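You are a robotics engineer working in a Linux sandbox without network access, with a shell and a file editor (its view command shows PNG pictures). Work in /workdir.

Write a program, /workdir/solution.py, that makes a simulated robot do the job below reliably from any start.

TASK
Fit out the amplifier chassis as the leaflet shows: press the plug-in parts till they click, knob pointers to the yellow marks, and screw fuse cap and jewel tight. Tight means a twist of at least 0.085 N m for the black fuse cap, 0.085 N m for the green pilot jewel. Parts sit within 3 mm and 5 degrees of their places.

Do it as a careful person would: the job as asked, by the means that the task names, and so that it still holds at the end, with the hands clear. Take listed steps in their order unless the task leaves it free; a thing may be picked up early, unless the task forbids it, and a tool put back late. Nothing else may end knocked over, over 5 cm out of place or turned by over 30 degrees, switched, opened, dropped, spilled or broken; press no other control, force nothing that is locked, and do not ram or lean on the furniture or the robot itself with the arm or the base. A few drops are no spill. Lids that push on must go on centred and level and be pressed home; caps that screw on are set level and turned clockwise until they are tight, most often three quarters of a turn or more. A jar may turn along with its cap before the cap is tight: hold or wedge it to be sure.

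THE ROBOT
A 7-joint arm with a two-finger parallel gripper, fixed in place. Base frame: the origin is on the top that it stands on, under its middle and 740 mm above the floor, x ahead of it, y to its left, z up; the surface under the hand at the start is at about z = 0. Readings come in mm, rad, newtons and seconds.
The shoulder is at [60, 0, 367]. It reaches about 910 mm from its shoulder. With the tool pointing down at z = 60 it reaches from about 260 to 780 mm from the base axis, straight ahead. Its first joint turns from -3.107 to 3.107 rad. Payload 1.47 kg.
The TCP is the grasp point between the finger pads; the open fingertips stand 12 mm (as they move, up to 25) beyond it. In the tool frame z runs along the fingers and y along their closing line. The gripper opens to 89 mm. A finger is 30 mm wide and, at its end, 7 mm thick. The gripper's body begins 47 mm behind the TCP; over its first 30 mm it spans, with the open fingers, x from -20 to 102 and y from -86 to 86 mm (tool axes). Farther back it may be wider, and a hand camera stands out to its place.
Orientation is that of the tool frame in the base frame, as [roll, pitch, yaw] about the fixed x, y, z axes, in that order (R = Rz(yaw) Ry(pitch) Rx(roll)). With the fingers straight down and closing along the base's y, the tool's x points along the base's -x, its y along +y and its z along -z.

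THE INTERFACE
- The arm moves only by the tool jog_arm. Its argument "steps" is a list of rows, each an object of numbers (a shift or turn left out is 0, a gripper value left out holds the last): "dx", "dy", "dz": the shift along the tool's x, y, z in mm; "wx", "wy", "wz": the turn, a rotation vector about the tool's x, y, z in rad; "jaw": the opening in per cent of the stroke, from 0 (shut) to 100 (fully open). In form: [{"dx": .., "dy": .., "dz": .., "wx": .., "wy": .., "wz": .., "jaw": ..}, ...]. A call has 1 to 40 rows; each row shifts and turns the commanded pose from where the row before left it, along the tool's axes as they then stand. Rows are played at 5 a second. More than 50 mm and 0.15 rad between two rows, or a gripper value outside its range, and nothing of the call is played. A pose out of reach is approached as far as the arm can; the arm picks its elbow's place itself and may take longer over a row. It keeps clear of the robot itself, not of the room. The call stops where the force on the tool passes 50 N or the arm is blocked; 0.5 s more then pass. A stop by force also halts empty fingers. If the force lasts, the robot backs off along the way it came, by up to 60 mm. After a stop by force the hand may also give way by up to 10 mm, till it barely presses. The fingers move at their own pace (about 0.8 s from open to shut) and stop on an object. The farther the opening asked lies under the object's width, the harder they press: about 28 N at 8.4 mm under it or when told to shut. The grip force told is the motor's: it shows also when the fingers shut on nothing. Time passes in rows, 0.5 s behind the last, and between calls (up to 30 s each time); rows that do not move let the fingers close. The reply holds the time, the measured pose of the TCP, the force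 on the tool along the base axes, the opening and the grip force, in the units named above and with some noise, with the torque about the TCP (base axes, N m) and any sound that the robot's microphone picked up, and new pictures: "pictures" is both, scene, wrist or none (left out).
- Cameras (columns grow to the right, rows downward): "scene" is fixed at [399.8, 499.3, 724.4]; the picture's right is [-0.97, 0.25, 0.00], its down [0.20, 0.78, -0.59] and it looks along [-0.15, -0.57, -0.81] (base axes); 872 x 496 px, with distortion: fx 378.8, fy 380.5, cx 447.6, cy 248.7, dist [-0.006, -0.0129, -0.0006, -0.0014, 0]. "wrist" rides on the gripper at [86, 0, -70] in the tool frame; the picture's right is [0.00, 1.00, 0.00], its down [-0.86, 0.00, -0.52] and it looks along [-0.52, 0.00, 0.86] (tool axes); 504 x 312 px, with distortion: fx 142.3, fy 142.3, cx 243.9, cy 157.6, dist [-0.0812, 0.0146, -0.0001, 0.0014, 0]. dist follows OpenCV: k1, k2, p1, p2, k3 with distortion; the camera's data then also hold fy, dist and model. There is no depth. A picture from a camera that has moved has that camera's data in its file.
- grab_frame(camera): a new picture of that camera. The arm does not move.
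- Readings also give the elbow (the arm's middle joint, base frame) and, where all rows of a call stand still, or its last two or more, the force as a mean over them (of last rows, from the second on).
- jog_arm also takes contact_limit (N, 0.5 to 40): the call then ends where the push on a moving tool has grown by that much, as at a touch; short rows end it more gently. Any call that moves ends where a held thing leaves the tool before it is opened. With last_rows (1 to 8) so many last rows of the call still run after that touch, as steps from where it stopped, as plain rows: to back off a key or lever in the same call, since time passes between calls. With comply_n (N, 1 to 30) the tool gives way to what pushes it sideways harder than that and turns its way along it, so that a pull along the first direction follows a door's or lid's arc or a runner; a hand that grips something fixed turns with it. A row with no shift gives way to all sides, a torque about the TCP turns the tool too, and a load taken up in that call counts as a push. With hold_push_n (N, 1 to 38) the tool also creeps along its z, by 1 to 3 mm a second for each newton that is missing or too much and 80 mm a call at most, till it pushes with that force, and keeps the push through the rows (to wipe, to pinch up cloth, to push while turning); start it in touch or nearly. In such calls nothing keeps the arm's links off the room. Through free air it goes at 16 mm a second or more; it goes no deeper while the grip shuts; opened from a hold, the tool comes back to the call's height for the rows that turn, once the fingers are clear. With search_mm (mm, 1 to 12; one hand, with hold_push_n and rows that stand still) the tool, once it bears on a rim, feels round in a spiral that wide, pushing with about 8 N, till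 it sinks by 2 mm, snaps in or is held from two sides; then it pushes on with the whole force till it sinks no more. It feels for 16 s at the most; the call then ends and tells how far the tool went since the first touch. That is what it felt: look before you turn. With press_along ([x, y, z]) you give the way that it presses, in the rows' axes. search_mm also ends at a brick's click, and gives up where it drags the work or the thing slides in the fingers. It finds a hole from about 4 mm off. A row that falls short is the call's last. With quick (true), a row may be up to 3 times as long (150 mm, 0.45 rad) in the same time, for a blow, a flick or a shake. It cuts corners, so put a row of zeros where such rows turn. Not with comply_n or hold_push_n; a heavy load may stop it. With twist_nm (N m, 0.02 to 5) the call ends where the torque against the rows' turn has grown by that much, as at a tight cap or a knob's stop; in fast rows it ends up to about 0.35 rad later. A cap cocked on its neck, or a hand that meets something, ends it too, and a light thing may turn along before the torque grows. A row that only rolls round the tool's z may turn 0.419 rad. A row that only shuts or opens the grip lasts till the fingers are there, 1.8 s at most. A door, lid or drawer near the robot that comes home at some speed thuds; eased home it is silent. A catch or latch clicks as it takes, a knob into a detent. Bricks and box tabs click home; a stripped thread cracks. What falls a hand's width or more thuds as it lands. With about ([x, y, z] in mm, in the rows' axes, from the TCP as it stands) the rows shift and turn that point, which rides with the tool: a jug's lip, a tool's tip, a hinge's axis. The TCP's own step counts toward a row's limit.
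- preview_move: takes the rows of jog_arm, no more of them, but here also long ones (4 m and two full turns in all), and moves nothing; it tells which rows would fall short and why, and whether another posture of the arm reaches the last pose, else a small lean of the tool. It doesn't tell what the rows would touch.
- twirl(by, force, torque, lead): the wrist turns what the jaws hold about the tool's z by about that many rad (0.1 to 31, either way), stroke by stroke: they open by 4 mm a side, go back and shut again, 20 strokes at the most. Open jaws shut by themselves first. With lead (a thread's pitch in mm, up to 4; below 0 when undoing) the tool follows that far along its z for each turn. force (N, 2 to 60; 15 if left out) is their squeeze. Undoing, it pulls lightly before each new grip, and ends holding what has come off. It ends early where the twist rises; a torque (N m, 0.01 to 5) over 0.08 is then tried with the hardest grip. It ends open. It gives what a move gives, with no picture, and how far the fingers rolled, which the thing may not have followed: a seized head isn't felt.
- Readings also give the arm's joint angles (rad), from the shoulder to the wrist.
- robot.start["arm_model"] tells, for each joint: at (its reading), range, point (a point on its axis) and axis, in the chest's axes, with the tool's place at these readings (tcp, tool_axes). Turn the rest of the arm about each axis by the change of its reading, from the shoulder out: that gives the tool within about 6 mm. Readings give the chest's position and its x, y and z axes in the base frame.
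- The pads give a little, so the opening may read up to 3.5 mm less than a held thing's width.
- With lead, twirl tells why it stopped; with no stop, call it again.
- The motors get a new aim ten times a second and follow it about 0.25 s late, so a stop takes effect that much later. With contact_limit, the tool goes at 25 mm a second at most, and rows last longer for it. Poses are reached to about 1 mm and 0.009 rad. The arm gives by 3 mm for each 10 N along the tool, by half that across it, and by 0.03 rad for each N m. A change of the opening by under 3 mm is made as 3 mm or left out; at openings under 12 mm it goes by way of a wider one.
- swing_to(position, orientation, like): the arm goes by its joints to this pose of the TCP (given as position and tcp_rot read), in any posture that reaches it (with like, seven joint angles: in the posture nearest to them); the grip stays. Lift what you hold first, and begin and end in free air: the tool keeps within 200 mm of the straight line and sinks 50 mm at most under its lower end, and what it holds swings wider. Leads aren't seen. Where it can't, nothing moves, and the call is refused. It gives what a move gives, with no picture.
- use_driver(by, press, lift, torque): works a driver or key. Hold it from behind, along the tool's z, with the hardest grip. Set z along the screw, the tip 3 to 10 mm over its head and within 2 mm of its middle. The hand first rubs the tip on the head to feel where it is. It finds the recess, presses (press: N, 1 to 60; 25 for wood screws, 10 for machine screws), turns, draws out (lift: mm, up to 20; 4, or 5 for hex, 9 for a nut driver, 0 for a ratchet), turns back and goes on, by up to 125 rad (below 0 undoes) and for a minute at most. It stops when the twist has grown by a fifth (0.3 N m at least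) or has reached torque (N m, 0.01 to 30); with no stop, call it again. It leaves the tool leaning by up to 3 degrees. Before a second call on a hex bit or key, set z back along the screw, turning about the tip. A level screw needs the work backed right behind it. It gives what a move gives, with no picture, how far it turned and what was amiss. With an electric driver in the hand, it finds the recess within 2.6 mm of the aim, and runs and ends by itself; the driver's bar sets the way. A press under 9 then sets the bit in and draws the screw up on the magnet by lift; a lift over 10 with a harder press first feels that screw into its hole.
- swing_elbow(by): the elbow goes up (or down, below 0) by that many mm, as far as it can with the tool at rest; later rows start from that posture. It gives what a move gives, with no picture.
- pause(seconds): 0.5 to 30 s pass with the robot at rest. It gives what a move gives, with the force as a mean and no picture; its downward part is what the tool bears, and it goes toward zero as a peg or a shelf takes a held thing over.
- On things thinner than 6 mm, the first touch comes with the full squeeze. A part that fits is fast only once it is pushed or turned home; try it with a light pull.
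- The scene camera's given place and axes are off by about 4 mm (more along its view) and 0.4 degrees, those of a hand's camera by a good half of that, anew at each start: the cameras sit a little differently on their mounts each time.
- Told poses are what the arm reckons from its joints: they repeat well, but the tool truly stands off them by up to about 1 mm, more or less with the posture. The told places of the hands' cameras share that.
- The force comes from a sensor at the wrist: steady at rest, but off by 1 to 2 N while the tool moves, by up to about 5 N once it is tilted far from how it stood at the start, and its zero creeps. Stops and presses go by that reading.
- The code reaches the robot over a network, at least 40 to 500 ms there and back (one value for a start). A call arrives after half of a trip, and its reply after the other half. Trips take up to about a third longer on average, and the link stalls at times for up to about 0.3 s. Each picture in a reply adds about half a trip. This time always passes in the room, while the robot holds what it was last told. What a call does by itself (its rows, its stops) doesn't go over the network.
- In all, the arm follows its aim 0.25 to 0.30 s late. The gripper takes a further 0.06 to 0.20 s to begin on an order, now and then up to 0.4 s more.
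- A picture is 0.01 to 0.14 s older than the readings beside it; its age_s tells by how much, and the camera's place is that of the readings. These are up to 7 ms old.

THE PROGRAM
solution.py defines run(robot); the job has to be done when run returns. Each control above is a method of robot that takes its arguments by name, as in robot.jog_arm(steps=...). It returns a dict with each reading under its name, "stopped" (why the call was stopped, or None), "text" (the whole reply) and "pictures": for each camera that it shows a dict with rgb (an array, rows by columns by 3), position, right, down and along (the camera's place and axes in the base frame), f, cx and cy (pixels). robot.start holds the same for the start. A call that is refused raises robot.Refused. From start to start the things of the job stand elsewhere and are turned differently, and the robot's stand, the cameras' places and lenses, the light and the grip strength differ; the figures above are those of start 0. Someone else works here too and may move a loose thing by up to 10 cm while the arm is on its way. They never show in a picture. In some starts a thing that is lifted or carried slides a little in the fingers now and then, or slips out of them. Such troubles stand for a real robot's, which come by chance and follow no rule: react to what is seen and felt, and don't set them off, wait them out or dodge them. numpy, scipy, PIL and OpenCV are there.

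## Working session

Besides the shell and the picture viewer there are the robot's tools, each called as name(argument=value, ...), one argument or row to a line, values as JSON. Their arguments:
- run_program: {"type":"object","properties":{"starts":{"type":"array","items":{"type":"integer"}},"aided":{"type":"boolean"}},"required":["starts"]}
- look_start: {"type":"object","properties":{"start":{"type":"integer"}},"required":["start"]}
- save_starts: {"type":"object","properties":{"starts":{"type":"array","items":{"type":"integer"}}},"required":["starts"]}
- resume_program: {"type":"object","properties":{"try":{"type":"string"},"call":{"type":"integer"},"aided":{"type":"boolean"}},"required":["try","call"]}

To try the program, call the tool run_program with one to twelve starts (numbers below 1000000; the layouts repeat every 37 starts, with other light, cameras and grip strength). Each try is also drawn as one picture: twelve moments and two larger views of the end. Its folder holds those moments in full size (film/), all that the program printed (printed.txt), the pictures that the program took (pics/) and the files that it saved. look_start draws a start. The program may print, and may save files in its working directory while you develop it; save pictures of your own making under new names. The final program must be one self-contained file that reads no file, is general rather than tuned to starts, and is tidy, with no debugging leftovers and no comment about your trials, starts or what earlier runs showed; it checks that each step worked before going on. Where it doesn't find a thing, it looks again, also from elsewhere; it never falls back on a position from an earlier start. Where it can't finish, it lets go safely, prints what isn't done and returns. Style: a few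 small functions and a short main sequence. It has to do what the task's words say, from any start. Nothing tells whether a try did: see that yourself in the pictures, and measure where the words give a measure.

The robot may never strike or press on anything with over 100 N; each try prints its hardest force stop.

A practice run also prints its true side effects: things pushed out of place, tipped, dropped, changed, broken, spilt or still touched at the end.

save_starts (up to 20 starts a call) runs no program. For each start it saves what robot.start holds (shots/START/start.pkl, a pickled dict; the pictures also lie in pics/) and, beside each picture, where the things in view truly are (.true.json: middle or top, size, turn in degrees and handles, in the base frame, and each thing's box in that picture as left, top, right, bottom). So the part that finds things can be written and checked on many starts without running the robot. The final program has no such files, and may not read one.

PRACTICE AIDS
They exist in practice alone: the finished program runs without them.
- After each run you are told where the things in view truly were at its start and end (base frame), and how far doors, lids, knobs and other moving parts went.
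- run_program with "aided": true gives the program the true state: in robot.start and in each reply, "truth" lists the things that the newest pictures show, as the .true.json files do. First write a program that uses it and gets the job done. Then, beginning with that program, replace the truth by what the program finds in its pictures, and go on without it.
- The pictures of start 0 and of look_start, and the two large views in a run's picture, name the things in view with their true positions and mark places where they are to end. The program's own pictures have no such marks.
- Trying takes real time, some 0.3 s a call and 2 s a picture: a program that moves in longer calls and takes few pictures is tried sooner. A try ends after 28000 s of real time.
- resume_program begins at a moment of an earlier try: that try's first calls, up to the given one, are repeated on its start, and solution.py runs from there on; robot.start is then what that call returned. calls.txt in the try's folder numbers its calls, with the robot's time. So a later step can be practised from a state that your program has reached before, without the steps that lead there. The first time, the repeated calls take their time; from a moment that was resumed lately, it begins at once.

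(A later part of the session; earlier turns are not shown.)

```bash
cd /workdir; ls; ls src; tail -5 /tmp/b32.log; ps aux | grep -c "net.py"; wc -l src/*.py
```

```text
__pycache__
base0.py
cam0.py
data
dev.py
endnet.py
ends.py
ev0.py
ev1.py
ev2.py
ev3.py
exp1.py
exp10.py
exp11.py
exp2.py
exp3.py
exp4.py
exp5.py
exp6.py
exp7.py
exp8.py
exp9.py
explib.py
fix1.py
kin0.py
kin1.py
label.py
learn.py
lib0.py
m1.py
m2.py
m3.py
m4.py
m5.py
m6.py
mk.sh
net.py
old
pack.py
paint.py
pics
pl1.py
pl2.py
pl3.py
prep.py
relabel.py
runs
shots
solution.py
spy.py
src
start0
t1.py
t2.py
t3.py
tools_dump.py
tools_sheet.py
v
a_geom.py
b_arm.py
c_view.py
d_chassis.py
e_parts.py
f_bench.py
g_sight.py
h_plan.py
z_weights.py
16913 weights
2
  154 src/a_geom.py
  191 src/b_arm.py
  112 src/c_view.py
   82 src/d_chassis.py
   69 src/e_parts.py
  102 src/f_bench.py
  146 src/g_sight.py
  128 src/h_plan.py
  195 src/z_weights.py
 1179 total
```

```bash
cd /workdir; cat src/a_geom.py src/b_arm.py
```

```text
import base64
import functools
import io
import itertools
import lzma

import cv2
import numpy as np
from numpy.lib.stride_tricks import sliding_window_view
from scipy.optimize import least_squares
from scipy.spatial.transform import Rotation
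from scipy.special import softmax

# ---------------------------------------------------------------- geometry

UP, SKEW = np.array([0.0, 0.0, 1.0]), np.array([0.61, 0.53, 0.59])


def vec(*values):
    return np.array(values, float)


def norm(v):
    return np.sqrt(dot(v, v))


def dot(a, b):
    return np.einsum("...i,...i->...", a, b)


def unit(v):
    return v / np.maximum(norm(v), 1e-9)[..., None]


def wrap(angle):
    return (angle + np.pi) % (2 * np.pi) - np.pi


def heading(angle):
    """The level unit vector at this angle from the base's x."""
    return np.stack([np.cos(angle), np.sin(angle), np.zeros(np.shape(angle))], -1)


def turn(axis, angle):
    """Rotation matrices about x, y or z (axis 0, 1 or 2)."""
    j, k = (axis + 1) % 3, (axis + 2) % 3
    R = np.zeros(np.shape(angle) + (3, 3))
    R[..., axis, axis] = 1
    R[..., j, j] = R[..., k, k] = np.cos(angle)
    R[..., k, j], R[..., j, k] = np.sin(angle), -np.sin(angle)
    return R


def frame(z, x):
    """Rotation matrices with this z axis and an x axis as near as can be to x."""
    z = unit(z)
    x = unit(x - z * dot(x, z)[..., None])
    return np.stack(np.broadcast_arrays(x, np.cross(z, x), z), -1)


def rotvec(R):
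    return Rotation.from_matrix(R).as_rotvec()


def rotation(v):
    return Rotation.from_rotvec(v).as_matrix()


def angle_between(a, b):
    return np.arctan2(norm(np.cross(a, b)), dot(a, b))


def grid(*axes):
    """All combinations of the values, one column for each axis."""
    return np.stack(np.meshgrid(*axes, indexing="ij"), -1).reshape(-1, len(axes)).astype(float)


def climb(score, starts, spread, rounds=10, tries=24):
    """Moves each row of starts to where score is highest nearby. Gives the rows and their scores."""
    x, rng = starts, np.random.default_rng(0)
    for shrink in np.geomspace(1, 0.08, rounds):
        steps = shrink * spread * rng.normal(size=(len(x), tries // 2, x.shape[1]))
        trials = x[:, None] + np.concatenate([steps, -steps, 0 * steps[:, :1]], 1)
        scores = score(trials)
        best = np.take_along_axis(trials, np.argsort(-scores)[:, :4, None], 1)
        x = vec(0.5, 0.25, 0.15, 0.1) @ best
    return x, score(x[:, None])[:, 0]


class Place:
    """A level frame on the table."""

    def __init__(self, x, y, yaw):
        self.pose, self.R = vec(x, y, yaw), turn(2, yaw)

    def at(self, *local):
        return self.put(vec(*local))

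    def put(self, points):
        return vec(*self.pose[:2], 0) + points @ self.R.T

    def take(self, points):
        return (points - vec(*self.pose[:2], 0)) @ self.R

    def box(self, centre, half):
        return Box(self.at(*centre), half, self.R)


class Box:
    def __init__(self, centre, half, R=np.eye(3)):
        self.centre, self.half, self.R = np.asarray(centre, float), np.asarray(half, float), R

    def distance(self, points):
        d = np.abs((points - self.centre) @ self.R) - self.half
        return norm(np.maximum(d, 0)) + np.minimum(d.max(-1), 0)

    def hull(self):
        return self.centre + (grid(*[np.linspace(-1, 1, 9)] * 3) * self.half) @ self.R.T


class Cylinder:
    def __init__(self, foot, axis, length, radius):
        self.centre, self.axis = foot + axis * length / 2, axis
        self.half = vec(radius, length / 2)

    def distance(self, points):
        offset = points - self.centre
        along = offset @ self.axis
        a = np.sqrt(np.maximum(dot(offset, offset) - along ** 2, 0)) - self.half[0]
        b = np.abs(along) - self.half[1]
        return np.hypot(np.maximum(a, 0), np.maximum(b, 0)) + np.minimum(np.maximum(a, b), 0)

    def hull(self):
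        rim = self.half[0] * heading(np.arange(16) * np.pi / 8) @ frame(self.axis, SKEW).T
        return self.centre + np.concatenate([rim - self.half[1] * self.axis, rim + self.half[1] * self.axis])


def clearance(balls, solids, far=40.0):
    """Least gap between sets of balls (..., n, [x, y, z, radius]) and the solids."""
    points, radii = balls[..., :3].reshape(-1, *balls.shape[-2:-1], 3), balls[..., 3].reshape(-1, balls.shape[-2])
    gap = np.full(radii.shape[0], float(far))
    low, high, reach = points.min(0, initial=1e4), points.max(0, initial=-1e4), radii.max(0, initial=0) + far
    for solid in solids:
        near = norm(np.clip(solid.centre, low, high) - solid.centre) < norm(solid.half) + reach
        if near.any():
            gap = np.minimum(gap, (solid.distance(points[:, near]) - radii[:, near]).min(-1))
    return gap.reshape(balls.shape[:-2])


def carried(balls, p, R):
    """Balls given in a frame, placed at the poses (p, R) of that frame."""
    points = p[..., None, :] + balls[:, :3] @ np.swapaxes(R, -1, -2)
    return np.concatenate([points, np.broadcast_to(balls[:, 3:], points.shape[:-1] + (1,))], -1)


# ---------------------------------------------------------------- the robot's shape and motion

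SHOULDER = vec(60, 0, 367)
UPPER_ARM, FOREARM, WRIST = vec(52.5, 0, 293), vec(-77.5, 0, 342.5), vec(-76, 0, 247)
STAND = [Box((5, 40, 85), (135, 170, 15)), Cylinder(vec(0, 0, 0), UP, 70, 110),
         Cylinder(vec(60, 0, 100), UP, 12, 64), Cylinder(vec(60, 0, 100), UP, 190, 48)]
TABLE = Box((0, 0, -50), (2000, 2000, 50))
POLE = Cylinder(vec(-100, 170, 100), UP, 900, 35)
FULL_OPENING = 88.9
PAD_WIDTH, PAD_LENGTH = 30.0, 37.0


def fingertip(opening):
    """How far the fingertips stand beyond the TCP."""
    return np.sqrt(55.0 ** 2 - (opening / 2 - 9) ** 2) - 30


def hand_balls(opening):
    """The gripper and its camera as balls in the tool frame."""
    y, z = opening / 2, fingertip(opening)
    finger = [grid(np.linspace(-12.5, 12.5, 5), [y + 3.5], z - 3.5 - vec(0, 6, 13, 21, 29, 37), [3.5]),
              grid([-4, 4], [y + 9.5], [z - 12], [4.5]), grid([-3, 3], [y + 12], [z - 21], [6]),
              grid([0], [y + 13], [z - 31], [9]), grid([-8, 8], [y + 11], [z - 47], [8]),
              grid([0], [y + 19], [z - 44], [9]), grid([0], [y + 26], [z - 59], [9]),
              grid([0], [0.75 * y + 46], [-40 - 0.72 * y], [11])]
    body = [grid([-10, 5, 19], np.linspace(-41, 41, 5), [-61], [13]),
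            grid([-7, 13], [-31, 0, 31], [-84, -110], [23]), grid([0], [-12, 12], [-135, -160], [40]),
            grid([-46], [-12, 12], [-97, -113], [16]), grid([93], [0], [-85], [20]),
            grid([66], [0], [-104], [12]), grid([0], [0], [-200, -240], [48])]
    finger = np.concatenate(finger)
    return np.concatenate([finger, finger * (1, -1, 1, 1)] + body)


def forward(q):
    """The tool's pose, and the arm's links as balls, at joint angles q."""
    R3 = turn(2, q[..., 0]) @ turn(1, q[..., 1]) @ turn(2, q[..., 2])
    R4 = R3 @ turn(1, q[..., 3])
    R6 = R4 @ turn(2, q[..., 4]) @ turn(1, q[..., 5])
    elbow = SHOULDER + R3 @ UPPER_ARM
    wrist = elbow + R4 @ FOREARM
    links = [carried(grid([0], [0], [-100], [62]), elbow, R3), carried(grid([0], [-45, 45], [0], [58]), elbow, R3),
             carried(grid([0], [0], [-260, -180, -100], [52]), wrist, R4),
             carried(grid([0], [-40, 40], [0], [50]), wrist, R6)]
    return wrist + R6 @ WRIST, R6 @ turn(2, q[..., 6] + np.pi), np.concatenate(links, -2)


def postures(p, R, limits, q7=np.linspace(-2.95, 2.95, 60)):
    """All joint angles that give this tool pose, over a range of angles of the last joint."""
    R6 = R @ turn(2, -q7 - np.pi)
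    span = p - R6 @ WRIST - SHOULDER
    d, l1, l2 = norm(span), norm(UPPER_ARM), norm(FOREARM)
    sx, sz = dot(span, R6[..., 0]), dot(span, R6[..., 2])
    with np.errstate(invalid="ignore"):
        q4 = np.arccos((d * d - l1 * l1 - l2 * l2) / (2 * l1 * l2))
        q4 += np.arctan2(UPPER_ARM[0], UPPER_ARM[2]) - np.arctan2(FOREARM[0], FOREARM[2])
        span4 = FOREARM + turn(1, -q4) @ UPPER_ARM
        spread = np.arccos(span4[:, 2] / np.hypot(sx, sz))
    found = []
    for side in (1, -1):
        q6 = wrap(-np.arctan2(sx, sz) - side * spread)
        R5 = R6 @ turn(1, -q6)
        q5 = wrap(np.arctan2(0, span4[:, 0]) - np.arctan2(dot(span, R5[..., 1]), dot(span, R5[..., 0])))
        R3 = R5 @ turn(2, -q5) @ turn(1, -q4)
        q1, q3 = np.arctan2(R3[:, 1, 2], R3[:, 0, 2]), np.arctan2(R3[:, 2, 1], -R3[:, 2, 0])
        q2 = np.arccos(np.clip(R3[:, 2, 2], -1, 1))
        found += [np.stack([q1, q2, q3, q4, q5, q6, q7], 1),
                  np.stack([wrap(q1 + np.pi), -q2, wrap(q3 + np.pi), q4, q5, q6, q7], 1)]
    q = np.concatenate(found)
    return q[((q > limits[0] + 0.06) & (q < limits[1] - 0.06)).all(1)]


def jacobian(q):
    """How the tool's place (in units of 300 mm) and turn follow from the joints."""
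    p, R, _ = forward(np.concatenate([q[..., None, :], q[..., None, :] + 1e-4 * np.eye(7)], -2))
    W = R[..., 1:, :, :] @ np.swapaxes(R[..., :1, :, :], -1, -2)
    spin = np.stack([W[..., 2, 1], W[..., 0, 2], W[..., 1, 0]], -1)
    return np.swapaxes(np.concatenate([(p[..., 1:, :] - p[..., :1, :]) / 300, spin], -1), -1, -2) / 1e-4


class Trouble(Exception):
    """A step did not go as planned."""


class Arm:
    def __init__(self, robot):
        self.robot = robot
        self.limits = np.array(robot.start["arm_model"]["range"]).T
        self.load = np.zeros((0, 4))
        self.note(robot.start)

    def note(self, reply):
        self.reply, self.q = reply, vec(*reply["joint angles"])
        self.p, self.R = vec(*reply["position"]), Rotation.from_euler("xyz", reply["tcp_rot"]).as_matrix()
        self.opening, self.force = reply["opening"], vec(*reply["contact_force"])
        return reply

    def jog(self, rows, **options):
        return self.note(self.robot.jog_arm(steps=rows, **options))

    def line(self, p, R=None, step=30.0, rest=0, **options):
        """Moves the tool straight to a pose, by step mm a row, and rests there for some rows."""
        R = self.R if R is None else R
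        spin = rotvec(self.R.T @ R)
        n = int(np.clip(np.ceil(max(norm(p - self.p) / step, norm(spin) / 0.12)), 1, 40 - rest))
        shifts = [(p - self.p) / n @ self.R @ rotation(spin * i / n) for i in range(n)]
        rows = [dict(zip(("dx", "dy", "dz", "wx", "wy", "wz"), map(float, [*s, *spin / n]))) for s in shifts]
        return self.jog(rows + [{}] * rest, **options)

    def jaws(self, opening):
        return self.jog([{"jaw": float(np.clip(100 * opening / FULL_OPENING, 0, 100))}])

    def body_clearance(self, q, solids, opening):
        """Gaps of the hand with its load, and of the links, to the solids and to the robot itself."""
        p, R, links = forward(q)
        hand = carried(np.concatenate([hand_balls(opening)[::2], hand_balls(opening)[-40:], self.load]), p, R)
        bulge = SHOULDER + (turn(2, q[..., :1]) @ vec(0, 30, -95))
        to_shoulder = (np.minimum(norm(hand[..., :3] - SHOULDER) - 85, norm(hand[..., :3] - bulge) - 106)
                       - hand[..., 3]).min(-1)
        to_forearm = (norm(hand[..., -40:, None, :3] - links[..., None, :5, :3])
                      - hand[..., -40:, None, 3] - links[..., None, :5, 3]).min((-1, -2))
        own = np.minimum(np.minimum(to_shoulder, to_forearm), clearance(hand, STAND + [POLE]))
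        return clearance(hand, solids + [TABLE]), np.minimum(clearance(links, solids + STAND + [POLE, TABLE]), own + 15)

    def posture_for(self, poses, solids, opening):
        """Joint angles at the first pose from which the arm can run through the others, and their cost."""
        path = [postures(*poses[0], self.limits)]
        if not len(path[0]):
            return None, np.inf
        cost = 0.12 * np.abs(path[0] - self.q).sum(1)
        for p, R in poses[1:]:
            nearby = postures(p, R, self.limits)
            if not len(nearby):
                return None, np.inf
            jump = norm(path[-1][:, None] - nearby)
            path.append(nearby[jump.argmin(1)])
            cost += jump.min(1) ** 2 + 10 * (jump.min(1) > 1.0)
        path = np.array(path)
        margin = np.minimum(path - self.limits[0], self.limits[1] - path).min((0, 2))
        weakest = np.linalg.svd(jacobian(path), compute_uv=False)[..., -1].min(0)
        gap = self.body_clearance(path, solids, opening)[1].min(0)
        elbow = forward(path)[2][..., 1:3, 2].mean((0, 2))
        cost += 4 * np.maximum(0.4 - margin, 0) + 20 * np.maximum(0.15 - weakest, 0) + (660 - elbow) / 200
        cost += (40 - gap) / 30 + 10 * (gap < 15)
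        return (path[0, cost.argmin()], cost.min()) if cost.min() < 10 else (None, np.inf)

    def route(self, goal, solids):
        """Joint waypoints to the goal along which nothing is touched, or None."""
        ends = self.body_clearance(np.array([self.q, goal]), solids, self.opening)
        t = np.linspace(0, 1, 13)[:, None]

        def free(a, b):
            q = a[..., None, :] + t * (b - a)[..., None, :]
            hand, links = self.body_clearance(q, solids, self.opening)
            away = np.minimum(norm(q - self.q), norm(q - goal))
            need = np.minimum(25, min(ends[0].min(), 10) - 1 + 40 * away)
            p, R, _ = forward(q)
            upturn = R[..., 2, 2].max(-1) - R[..., [0, -1], 2, 2].max(-1)
            stray = norm(p - p[..., :1, :] - t * (p[..., -1:, :] - p[..., :1, :])).max(-1)
            sink = np.minimum(p[..., 0, 2], p[..., -1, 2]) - p[..., 2].min(-1)
            return ((hand > need) & (links > min(ends[1].min() - 1, 25))).all(-1) & (stray < 170) & (sink < 40) & (upturn < 0.25) & (R[..., 2, 2].max(-1) < -0.1)

        if free(self.q, goal):
            return [goal]
        rng = np.random.default_rng(0)
        for spread in np.repeat([0.12, 0.25, 0.45, 0.7], 2):
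            for share in (vec(0.5), vec(0.2, 0.8), vec(0.05, 0.5, 0.95)):
                bend = spread * (rng.normal(size=(40, 1, 7)) + 0.4 * rng.normal(size=(40, len(share), 7)))
                vias = np.clip(self.q + share[:, None] * (goal - self.q) + bend, *(self.limits + [[0.1], [-0.1]]))
                ways = np.concatenate([np.tile(self.q, (40, 1, 1)), vias, np.tile(goal, (40, 1, 1))], 1)
                for i in range(len(share) + 1):
                    ways = ways[free(ways[:, i], ways[:, i + 1])] if len(ways) else ways
                if len(ways):
                    return list(min(ways, key=lambda way: norm(np.diff(way, axis=0)).sum())[1:])
        return None

    def swing(self, goal, solids):
        """Goes by the joints to the posture goal."""
        way = self.route(goal, solids)
        if way is None:
            raise Trouble("no free way for the arm")
        for q in way:
            p, R, _ = forward(q)
            try:
                self.note(self.robot.swing_to(position=p.tolist(), like=q.tolist(),
                                              orientation=Rotation.from_matrix(R).as_euler("xyz").tolist()))
            except self.robot.Refused as refusal:
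                raise Trouble(f"the arm refused: {refusal}") from None
            if self.reply["stopped"]:
                raise Trouble(f"the arm stopped: {self.reply['stopped']}")
```

```bash
cd /workdir; cat src/c_view.py src/d_chassis.py src/e_parts.py
```

```text
# ---------------------------------------------------------------- pictures

DECK_TOP, BLOCK_FACE, PRINT, CLOTH, FIRST_KIND = range(1, 6)


def network(rgb, channels, layers, outputs, weights):
    """Runs a small convolutional network over a picture; its outputs are maps. The layers are
    b: a residual block, d: down to half the size, u: up again. The weights are signed bytes, packed."""
    stream = io.BytesIO(lzma.decompress(base64.b85decode("".join(weights.split()))))

    def take(*shape):
        return np.frombuffer(stream.read(np.prod(shape)), np.int8).reshape(shape) / np.float32(48)

    tones = np.log((np.pad(rgb, ((1, 1), (1, 1), (0, 0)), "edge") + np.float32(8)) / 128)
    tones = tones @ np.float32([[-1.2, 4.8, 0], [-0.4, -8.4, 1.5], [1.6, 3.6, 0]]) + np.float32([1.2, 0, 0])
    x = np.tensordot(sliding_window_view(tones, (4, 4), (0, 1))[::2, ::2], take(3, 4, 4, channels), 3) + take(channels)
    skipped = []
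    for layer in layers:
        if layer == "d":
            skipped.append(x)
            x = cv2.resize(x, None, fx=0.5, fy=0.5)
        elif layer == "u":
            x = (cv2.resize(x, None, fx=2, fy=2) + skipped.pop()) / 2
        else:
            hidden = np.maximum(np.tensordot(x, take(channels, channels), 1) + take(channels), 0)
            x = x + cv2.merge([cv2.filter2D(plane, -1, take(3, 3), borderType=cv2.BORDER_CONSTANT)
                               for plane in cv2.split(hidden)])
    return np.tensordot(x, take(channels, outputs), 1) + take(outputs)


class View:
    """A picture with its camera. mount corrects the camera's given place and axes."""

    def __init__(self, picture, mount=np.zeros(6)):
        self.rgb = picture["rgb"].astype(np.uint8)
        self.told_p = vec(*picture["position"])
        self.told_R = Rotation.from_matrix(vec(picture["right"], picture["down"], picture["along"]).T).as_matrix()
        self.f, self.middle = vec(picture["f"], picture.get("fy", picture["f"])), vec(picture["cx"], picture["cy"])
        self.dist, self.size = vec(*picture["dist"]), vec(*self.rgb.shape[1::-1])
        self.clear = np.ones(self.rgb.shape[:2], np.uint8)
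        self.remount(mount)
        self.read()

    def read(self):
        """Notes, as bytes, the chance of each class at each pixel, and the lead of each kind of part over them."""
        height, width = self.clear.shape
        maps = network(np.pad(self.rgb, ((0, -height % 16), (0, -width % 16), (0, 0)), "edge"), **CLASS_NET)
        chances = np.moveaxis(softmax(cv2.resize(maps, None, fx=2, fy=2)[:height, :width], -1), -1, 0).copy()
        self.classes = np.uint8(255 * chances[:FIRST_KIND])
        leads = np.arctanh(0.9 * (chances[FIRST_KIND:] - chances[:FIRST_KIND].sum(0)))
        self.evidence = dict(zip(KINDS, np.uint8(128.5 + 86 * leads)))

    def remount(self, mount):
        self.mount, self.p, self.R = mount, self.told_p + self.told_R @ mount[:3], self.told_R @ rotation(mount[3:])

    def project(self, points):
        """Columns and rows of points; points outside the field of view land outside the picture."""
        local = (points - self.p.astype(points.dtype)) @ self.R.astype(points.dtype)
        depth = np.maximum(local[..., 2], 1e-3)
        x, y = local[..., 0] / depth, local[..., 1] / depth
        k1, k2, p1, p2, k3, fx, fy, cx, cy = np.r_[self.dist, self.f, self.middle].tolist()
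        r2 = np.minimum(x * x + y * y, 1.3 * float(norm(self.size / 2 / self.f)) ** 2)
        gain = 1 + r2 * (k1 + r2 * (k2 + r2 * k3)) + 2 * (p1 * np.clip(y, -3, 3) + p2 * np.clip(x, -3, 3))
        return np.stack([(x * gain + p2 * r2) * fx + cx, (y * gain + p1 * r2) * fy + cy], -1)

    def pick(self, image, points):
        """Values of an image of this picture's size where the points show, zero outside it."""
        return sample(image, self.project(points))

    def outline(self, points, grow=0):
        """A mask of the pixels that the hull of the points covers, grown by some pixels."""
        mask = np.zeros_like(self.clear)
        ahead = points[unit(points - self.p) @ self.R[:, 2] > 0.15]
        if len(ahead) > 2:
            corners = cv2.convexHull(np.round(self.project(ahead)).astype(np.int32))
            cv2.fillConvexPoly(mask, corners, 1)
            if grow:
                cv2.polylines(mask, [corners], True, 1, 2 * grow)
        return mask > 0

    def hide(self, balls):
        """Marks what these balls cover as not to be trusted."""
        for ball in balls[(balls[:, :3] - self.p) @ self.R[:, 2] > balls[:, 3]]:
            sight = frame(ball[:3] - self.p, self.R[:, 0])
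            self.clear[self.outline(ball[:3] + (ball[3] + 2) * heading(np.arange(12) * np.pi / 6) @ sight.T)] = 0


def sample(image, pixels):
    flat = np.clip(pixels, -9, 9999).astype(np.float32).reshape(-1, 2)
    rows = np.concatenate([flat, np.zeros((1024 - len(flat) % 1024, 2), np.float32)]).reshape(-1, 1024, 2)
    values = cv2.remap(image, rows, None, cv2.INTER_LINEAR)
    return values.reshape((-1,) + image.shape[2:])[:len(flat)].reshape(pixels.shape[:-1] + image.shape[2:])


def disc(radius):
    return cv2.getStructuringElement(cv2.MORPH_ELLIPSE, (2 * radius + 1,) * 2)


def sheet(xs, ys, z):
    """A level sheet of points, x growing to the right and y downward."""
    return np.stack(np.broadcast_arrays(xs, ys[:, None], z), -1)


def overhead(views, label, points):
    """The chance of a class at the points, the nearest views counting most."""
    total, weights = 0, 1e-12
    for view in views:
        pixels = view.project(points.astype(np.float32))
        weight = sample(view.clear, pixels) * (200 / norm(points - view.p)) ** 6
        total, weights = total + weight * sample(view.classes[label], pixels), weights + weight
    return np.float32(total / weights / 255)

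# ---------------------------------------------------------------- the chassis

DECK = 52.0
PREAMPS = [(-155, -2), (-100, -2), (-45, -2)]
OUTPUTS, RECTIFIER = [(-68, 65), (-3, 65)], (64, 65)
CLAMPS, LINK = [(22, -4), (87, -4)], (152, -10)
SHAFTS, PILOT, FUSE = [(-155, -70), (-100, -70), (-45, -70), (10, -70)], (85, -70), (152, -70)


def ring(inner, outer):
    return lambda x, y: np.abs(np.hypot(x, y) - (inner + outer) / 2) < (outer - inner) / 2, outer + 3, outer + 3


def word(width):
    return lambda x, y: (np.abs(x) < width / 2) & (np.abs(y) < 2.25), width / 2 + 3, 5.25


ARROW = lambda x, y: (y < 3) & (np.abs(x) < (y + 6) / 2), 7.5, 7.5
MARKS = ([(vec(x, y, DECK + 7.3), ring(6.5, 13)) for x, y in PREAMPS]
         + [(vec(x, y, DECK + 12.6), ring(10, 17.5)) for x, y in OUTPUTS]
         + [(vec(x, y, DECK + 14), ring(15.7, 18.5)) for x, y in CLAMPS]
         + [(vec(x, y + 22.05, DECK), ARROW) for x, y in SHAFTS]
         + [(vec(x - 0.55, y - below, DECK), word(width)) for (x, y), below, width in zip(
             PREAMPS + OUTPUTS + [RECTIFIER, LINK] + SHAFTS + [PILOT, FUSE],
             [22.9] * 3 + [24.95] * 3 + [21.3] + [21.05] * 6, (27, 27, 27, 26, 26, 31, 14, 17, 19, 28, 29, 18, 17))])


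def rough_chassis(views):
    """The chassis' place from pictures taken high above it, or None. Its back is toward the leaflet."""
    cells = sheet(np.arange(-500, 900, 4.0), np.arange(-800, 800, 4.0), DECK)
    deck = cv2.morphologyEx(np.uint8(overhead(views, DECK_TOP, cells) > 0.5), cv2.MORPH_OPEN, disc(3))
    count, labels, stats, _ = cv2.connectedComponentsWithStats(deck)
    if count < 2:
        return None
    middle, size, angle = cv2.minAreaRect(np.float32(cells[labels == 1 + stats[1:, 4].argmax(), :2]))
    if np.abs(np.sort(size) - (200, 380)).max() > 35:
        return None
    places = [Place(*middle, np.radians(angle + 90 * (size[1] > size[0]) + flip)) for flip in (0, 180)]
    behind = grid(np.arange(-200, 200, 20), np.arange(230, 330, 20), [DECK])
    return max(places, key=lambda place: overhead(views, PRINT, place.put(behind)).mean())


def sight_mark(view, place, mark, reach):
    """The pixel at which a mark shows within reach mm of where it is expected, or None."""
    (centre, (inside, half_x, half_y)), n = mark, int(2 * reach)
    xs, ys = (np.arange(-int(2 * half) - n, int(2 * half) + n + 1) / 2 for half in (half_x, half_y))
    pixels = view.project(place.put(centre + sheet(xs, ys, 0)))
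    blur = 0.8 / min(norm(pixels[0, 1] - pixels[0, 0]), norm(pixels[1, 0] - pixels[0, 0]))
    if blur > 3.6 or sample(view.clear, pixels[n:-n, n:-n]).min() < 1:
        return None
    pattern = cv2.GaussianBlur(inside(*np.meshgrid(xs, ys)).astype(np.float32), (0, 0), blur)[n:-n, n:-n]
    match = cv2.matchTemplate(sample(view.rgb[..., 0].astype(np.float32), pixels), pattern, cv2.TM_CCOEFF_NORMED)
    row, column = np.unravel_index(match.argmax(), match.shape)
    if not (0 < row < 2 * n and 0 < column < 2 * n and match.max() > 0.78):
        return None
    peak = [i - n + (a - c) / (a - 2 * b + c) / 2
            for i, (a, b, c) in ((column, match[row, column - 1:column + 2]), (row, match[row - 1:row + 2, column]))]
    return view.project(place.put(centre + vec(*peak, 0) / 2))


def fit_chassis(views, place, reaches=(4, 2.5), calibrate=False):
    """The chassis' place from its marks, with the camera's mount if asked, and the number of marks that agree."""
    guess, mount, start = place.pose, views[0].mount, place.pose
    for reach in reaches:
        sights = [[(mark[0], pixel) for mark in MARKS
                   if (pixel := sight_mark(view, Place(*guess), mark, reach)) is not None] for view in views]
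        if sum(map(len, sights)) < 3:
            return place, 0

        def misses(x):
            for view in views:
                view.remount(x[3:] if calibrate else mount)
            miss = [view.project(Place(*x[:3]).put(np.array([s[0] for s in seen]))) - [s[1] for s in seen]
                    for view, seen in zip(views, sights) if seen]
            return np.r_[(x[:3] - start) * (0.01, 0.01, 3), x[3:] * vec(0.1, 0.1, 0.1, 50, 50, 50)[:len(x) - 3],
                         np.concatenate(miss).ravel()]

        fit = least_squares(misses, np.r_[guess, views[0].mount] if calibrate else guess, loss="cauchy", f_scale=0.5,
                            x_scale="jac")
        guess, miss = fit.x[:3], misses(fit.x)[len(fit.x):].reshape(-1, 2)
    return Place(*guess), int((norm(miss) < 0.8).sum())

# ---------------------------------------------------------------- the parts


class Kind:
    """A round part. profile gives its radius at some heights over its foot; grip is the height down to which the
    fingers reach when it is fitted, tilt that of its axis when it lies, sunk its depth in a block's hole."""

    def __init__(self, name, profile, grip, tilt=90, sunk=0):
        self.name, self.grip, self.tilt, self.sunk = name, grip, np.radians(tilt), sunk
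        self.corners = vec((0, 0), *profile, (profile[-1][0], 0))
        self.length, self.radius = self.corners.max(0)
        self.spans = [(a[0], b[0], max(a[1], b[1])) for a, b in zip(self.corners, self.corners[1:]) if b[0] > a[0]]
        heights = np.r_[self.corners[1:-1, 0], np.linspace(0.01, self.length - 0.01, 2 + int(self.length / 14))]
        radii = np.r_[self.corners[1:-1, 1], np.interp(heights[len(profile):], *self.corners.T)]
        self.skin = (heading(np.arange(12) * np.pi / 6)[:, None] * radii[:, None]
                     + np.outer(heights - self.length / 2, UP)).reshape(-1, 3)

    def drop(self, axes):
        """How far its lowest point lies under its middle."""
        rise = axes[..., 2:]
        return (self.corners[:, 1] * np.sqrt(np.abs(1 - rise ** 2)) - (self.corners[:, 0] - self.length / 2) * rise).max(-1)

    @functools.cache
    def surface(self, count):
        """Points spread over the part as it shows from +x, measured from its middle, and their normals,
        which are as long as the area that they stand for."""
        steps, t = np.diff(self.corners, axis=0), (np.arange(400) + 0.5) / 400
        line, slope = self.corners[:-1, None] + t[:, None] * steps[:, None], unit(steps)
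        facing = np.where(np.abs(slope[:, 1]) < 0.15, 0.5, 1)
        area = np.cumsum(2 * np.pi * line[..., 1] * (facing * norm(steps))[:, None] / len(t))
        piece, i = np.divmod(np.searchsorted(area, (np.arange(count) + 0.5) / count * area[-1]), len(t))
        outward = heading(wrap(2.39996 * np.arange(count)) * facing[piece])
        points = outward * line[piece, i, 1:] + np.outer(line[piece, i, 0] - self.length / 2, UP)
        normals = outward * slope[piece, :1] - np.outer(slope[piece, 1], UP)
        return np.float32(points), np.float32(normals * area[-1] / count)


KINDS = OUTPUT_VALVE, RECTIFIER_VALVE, CAPACITOR, PREAMP_VALVE, CAN, LINK_PLUG, CARTRIDGE, FUSE_CAP, BULB, JEWEL, KNOB = (
    Kind("output valve", [(0, 9.5), (12, 9.5), (12, 16), (36, 16), (78, 15.3), (88, 11), (93, 1)], 55, sunk=12),
    Kind("rectifier valve", [(0, 9.5), (12, 9.5), (12, 16), (36, 16), (45, 14.5), (66, 18.7), (86, 14), (95, 10), (99, 1)],
         54, tilt=86, sunk=12),
    Kind("capacitor", [(0, 15), (62, 15)], 38),
    Kind("preamp valve", [(0, 6), (7, 6), (8, 10.5), (46, 10.5), (53, 7), (59, 1)], 24, sunk=7),
    Kind("screening can", [(0, 14.4), (64, 14.4)], 40),
    Kind("link plug", [(0, 6), (7, 6), (7, 12), (25, 12)], 11, sunk=7),
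    Kind("fuse", [(0, 3.2), (32, 3.2)], 21.5, sunk=13),
    Kind("fuse cap", [(0, 10.3), (28, 10.3)], 10),
    Kind("pilot bulb", [(0, 4.5), (12, 4.5), (17, 5.4), (22, 4), (24, 1)], 14, sunk=12),
    Kind("jewel", [(0, 12.4), (17, 12.4), (22, 11), (27, 7), (29, 1)], 6),
    Kind("knob", [(0, 14), (3, 14), (3, 11.3), (19, 10.5)], 6, tilt=99))


class Part:
    def __init__(self, kind, middle, axis=UP):
        self.kind, self.middle, self.axis = kind, middle, axis

    def at(self, height):
        return self.middle + np.multiply.outer(height - self.kind.length / 2, self.axis)

    def solids(self):
        return [Cylinder(self.at(low), self.axis, high - low, radius) for low, high, radius in self.kind.spans]

    def hull(self):
        return self.middle + self.kind.skin @ frame(self.axis, SKEW).T

    def balls(self):
        radius = min(self.kind.radius, self.kind.length / 2)
        return np.c_[self.at(np.linspace(radius, self.kind.length - radius, 5)), np.full(5, self.kind.radius)]
```

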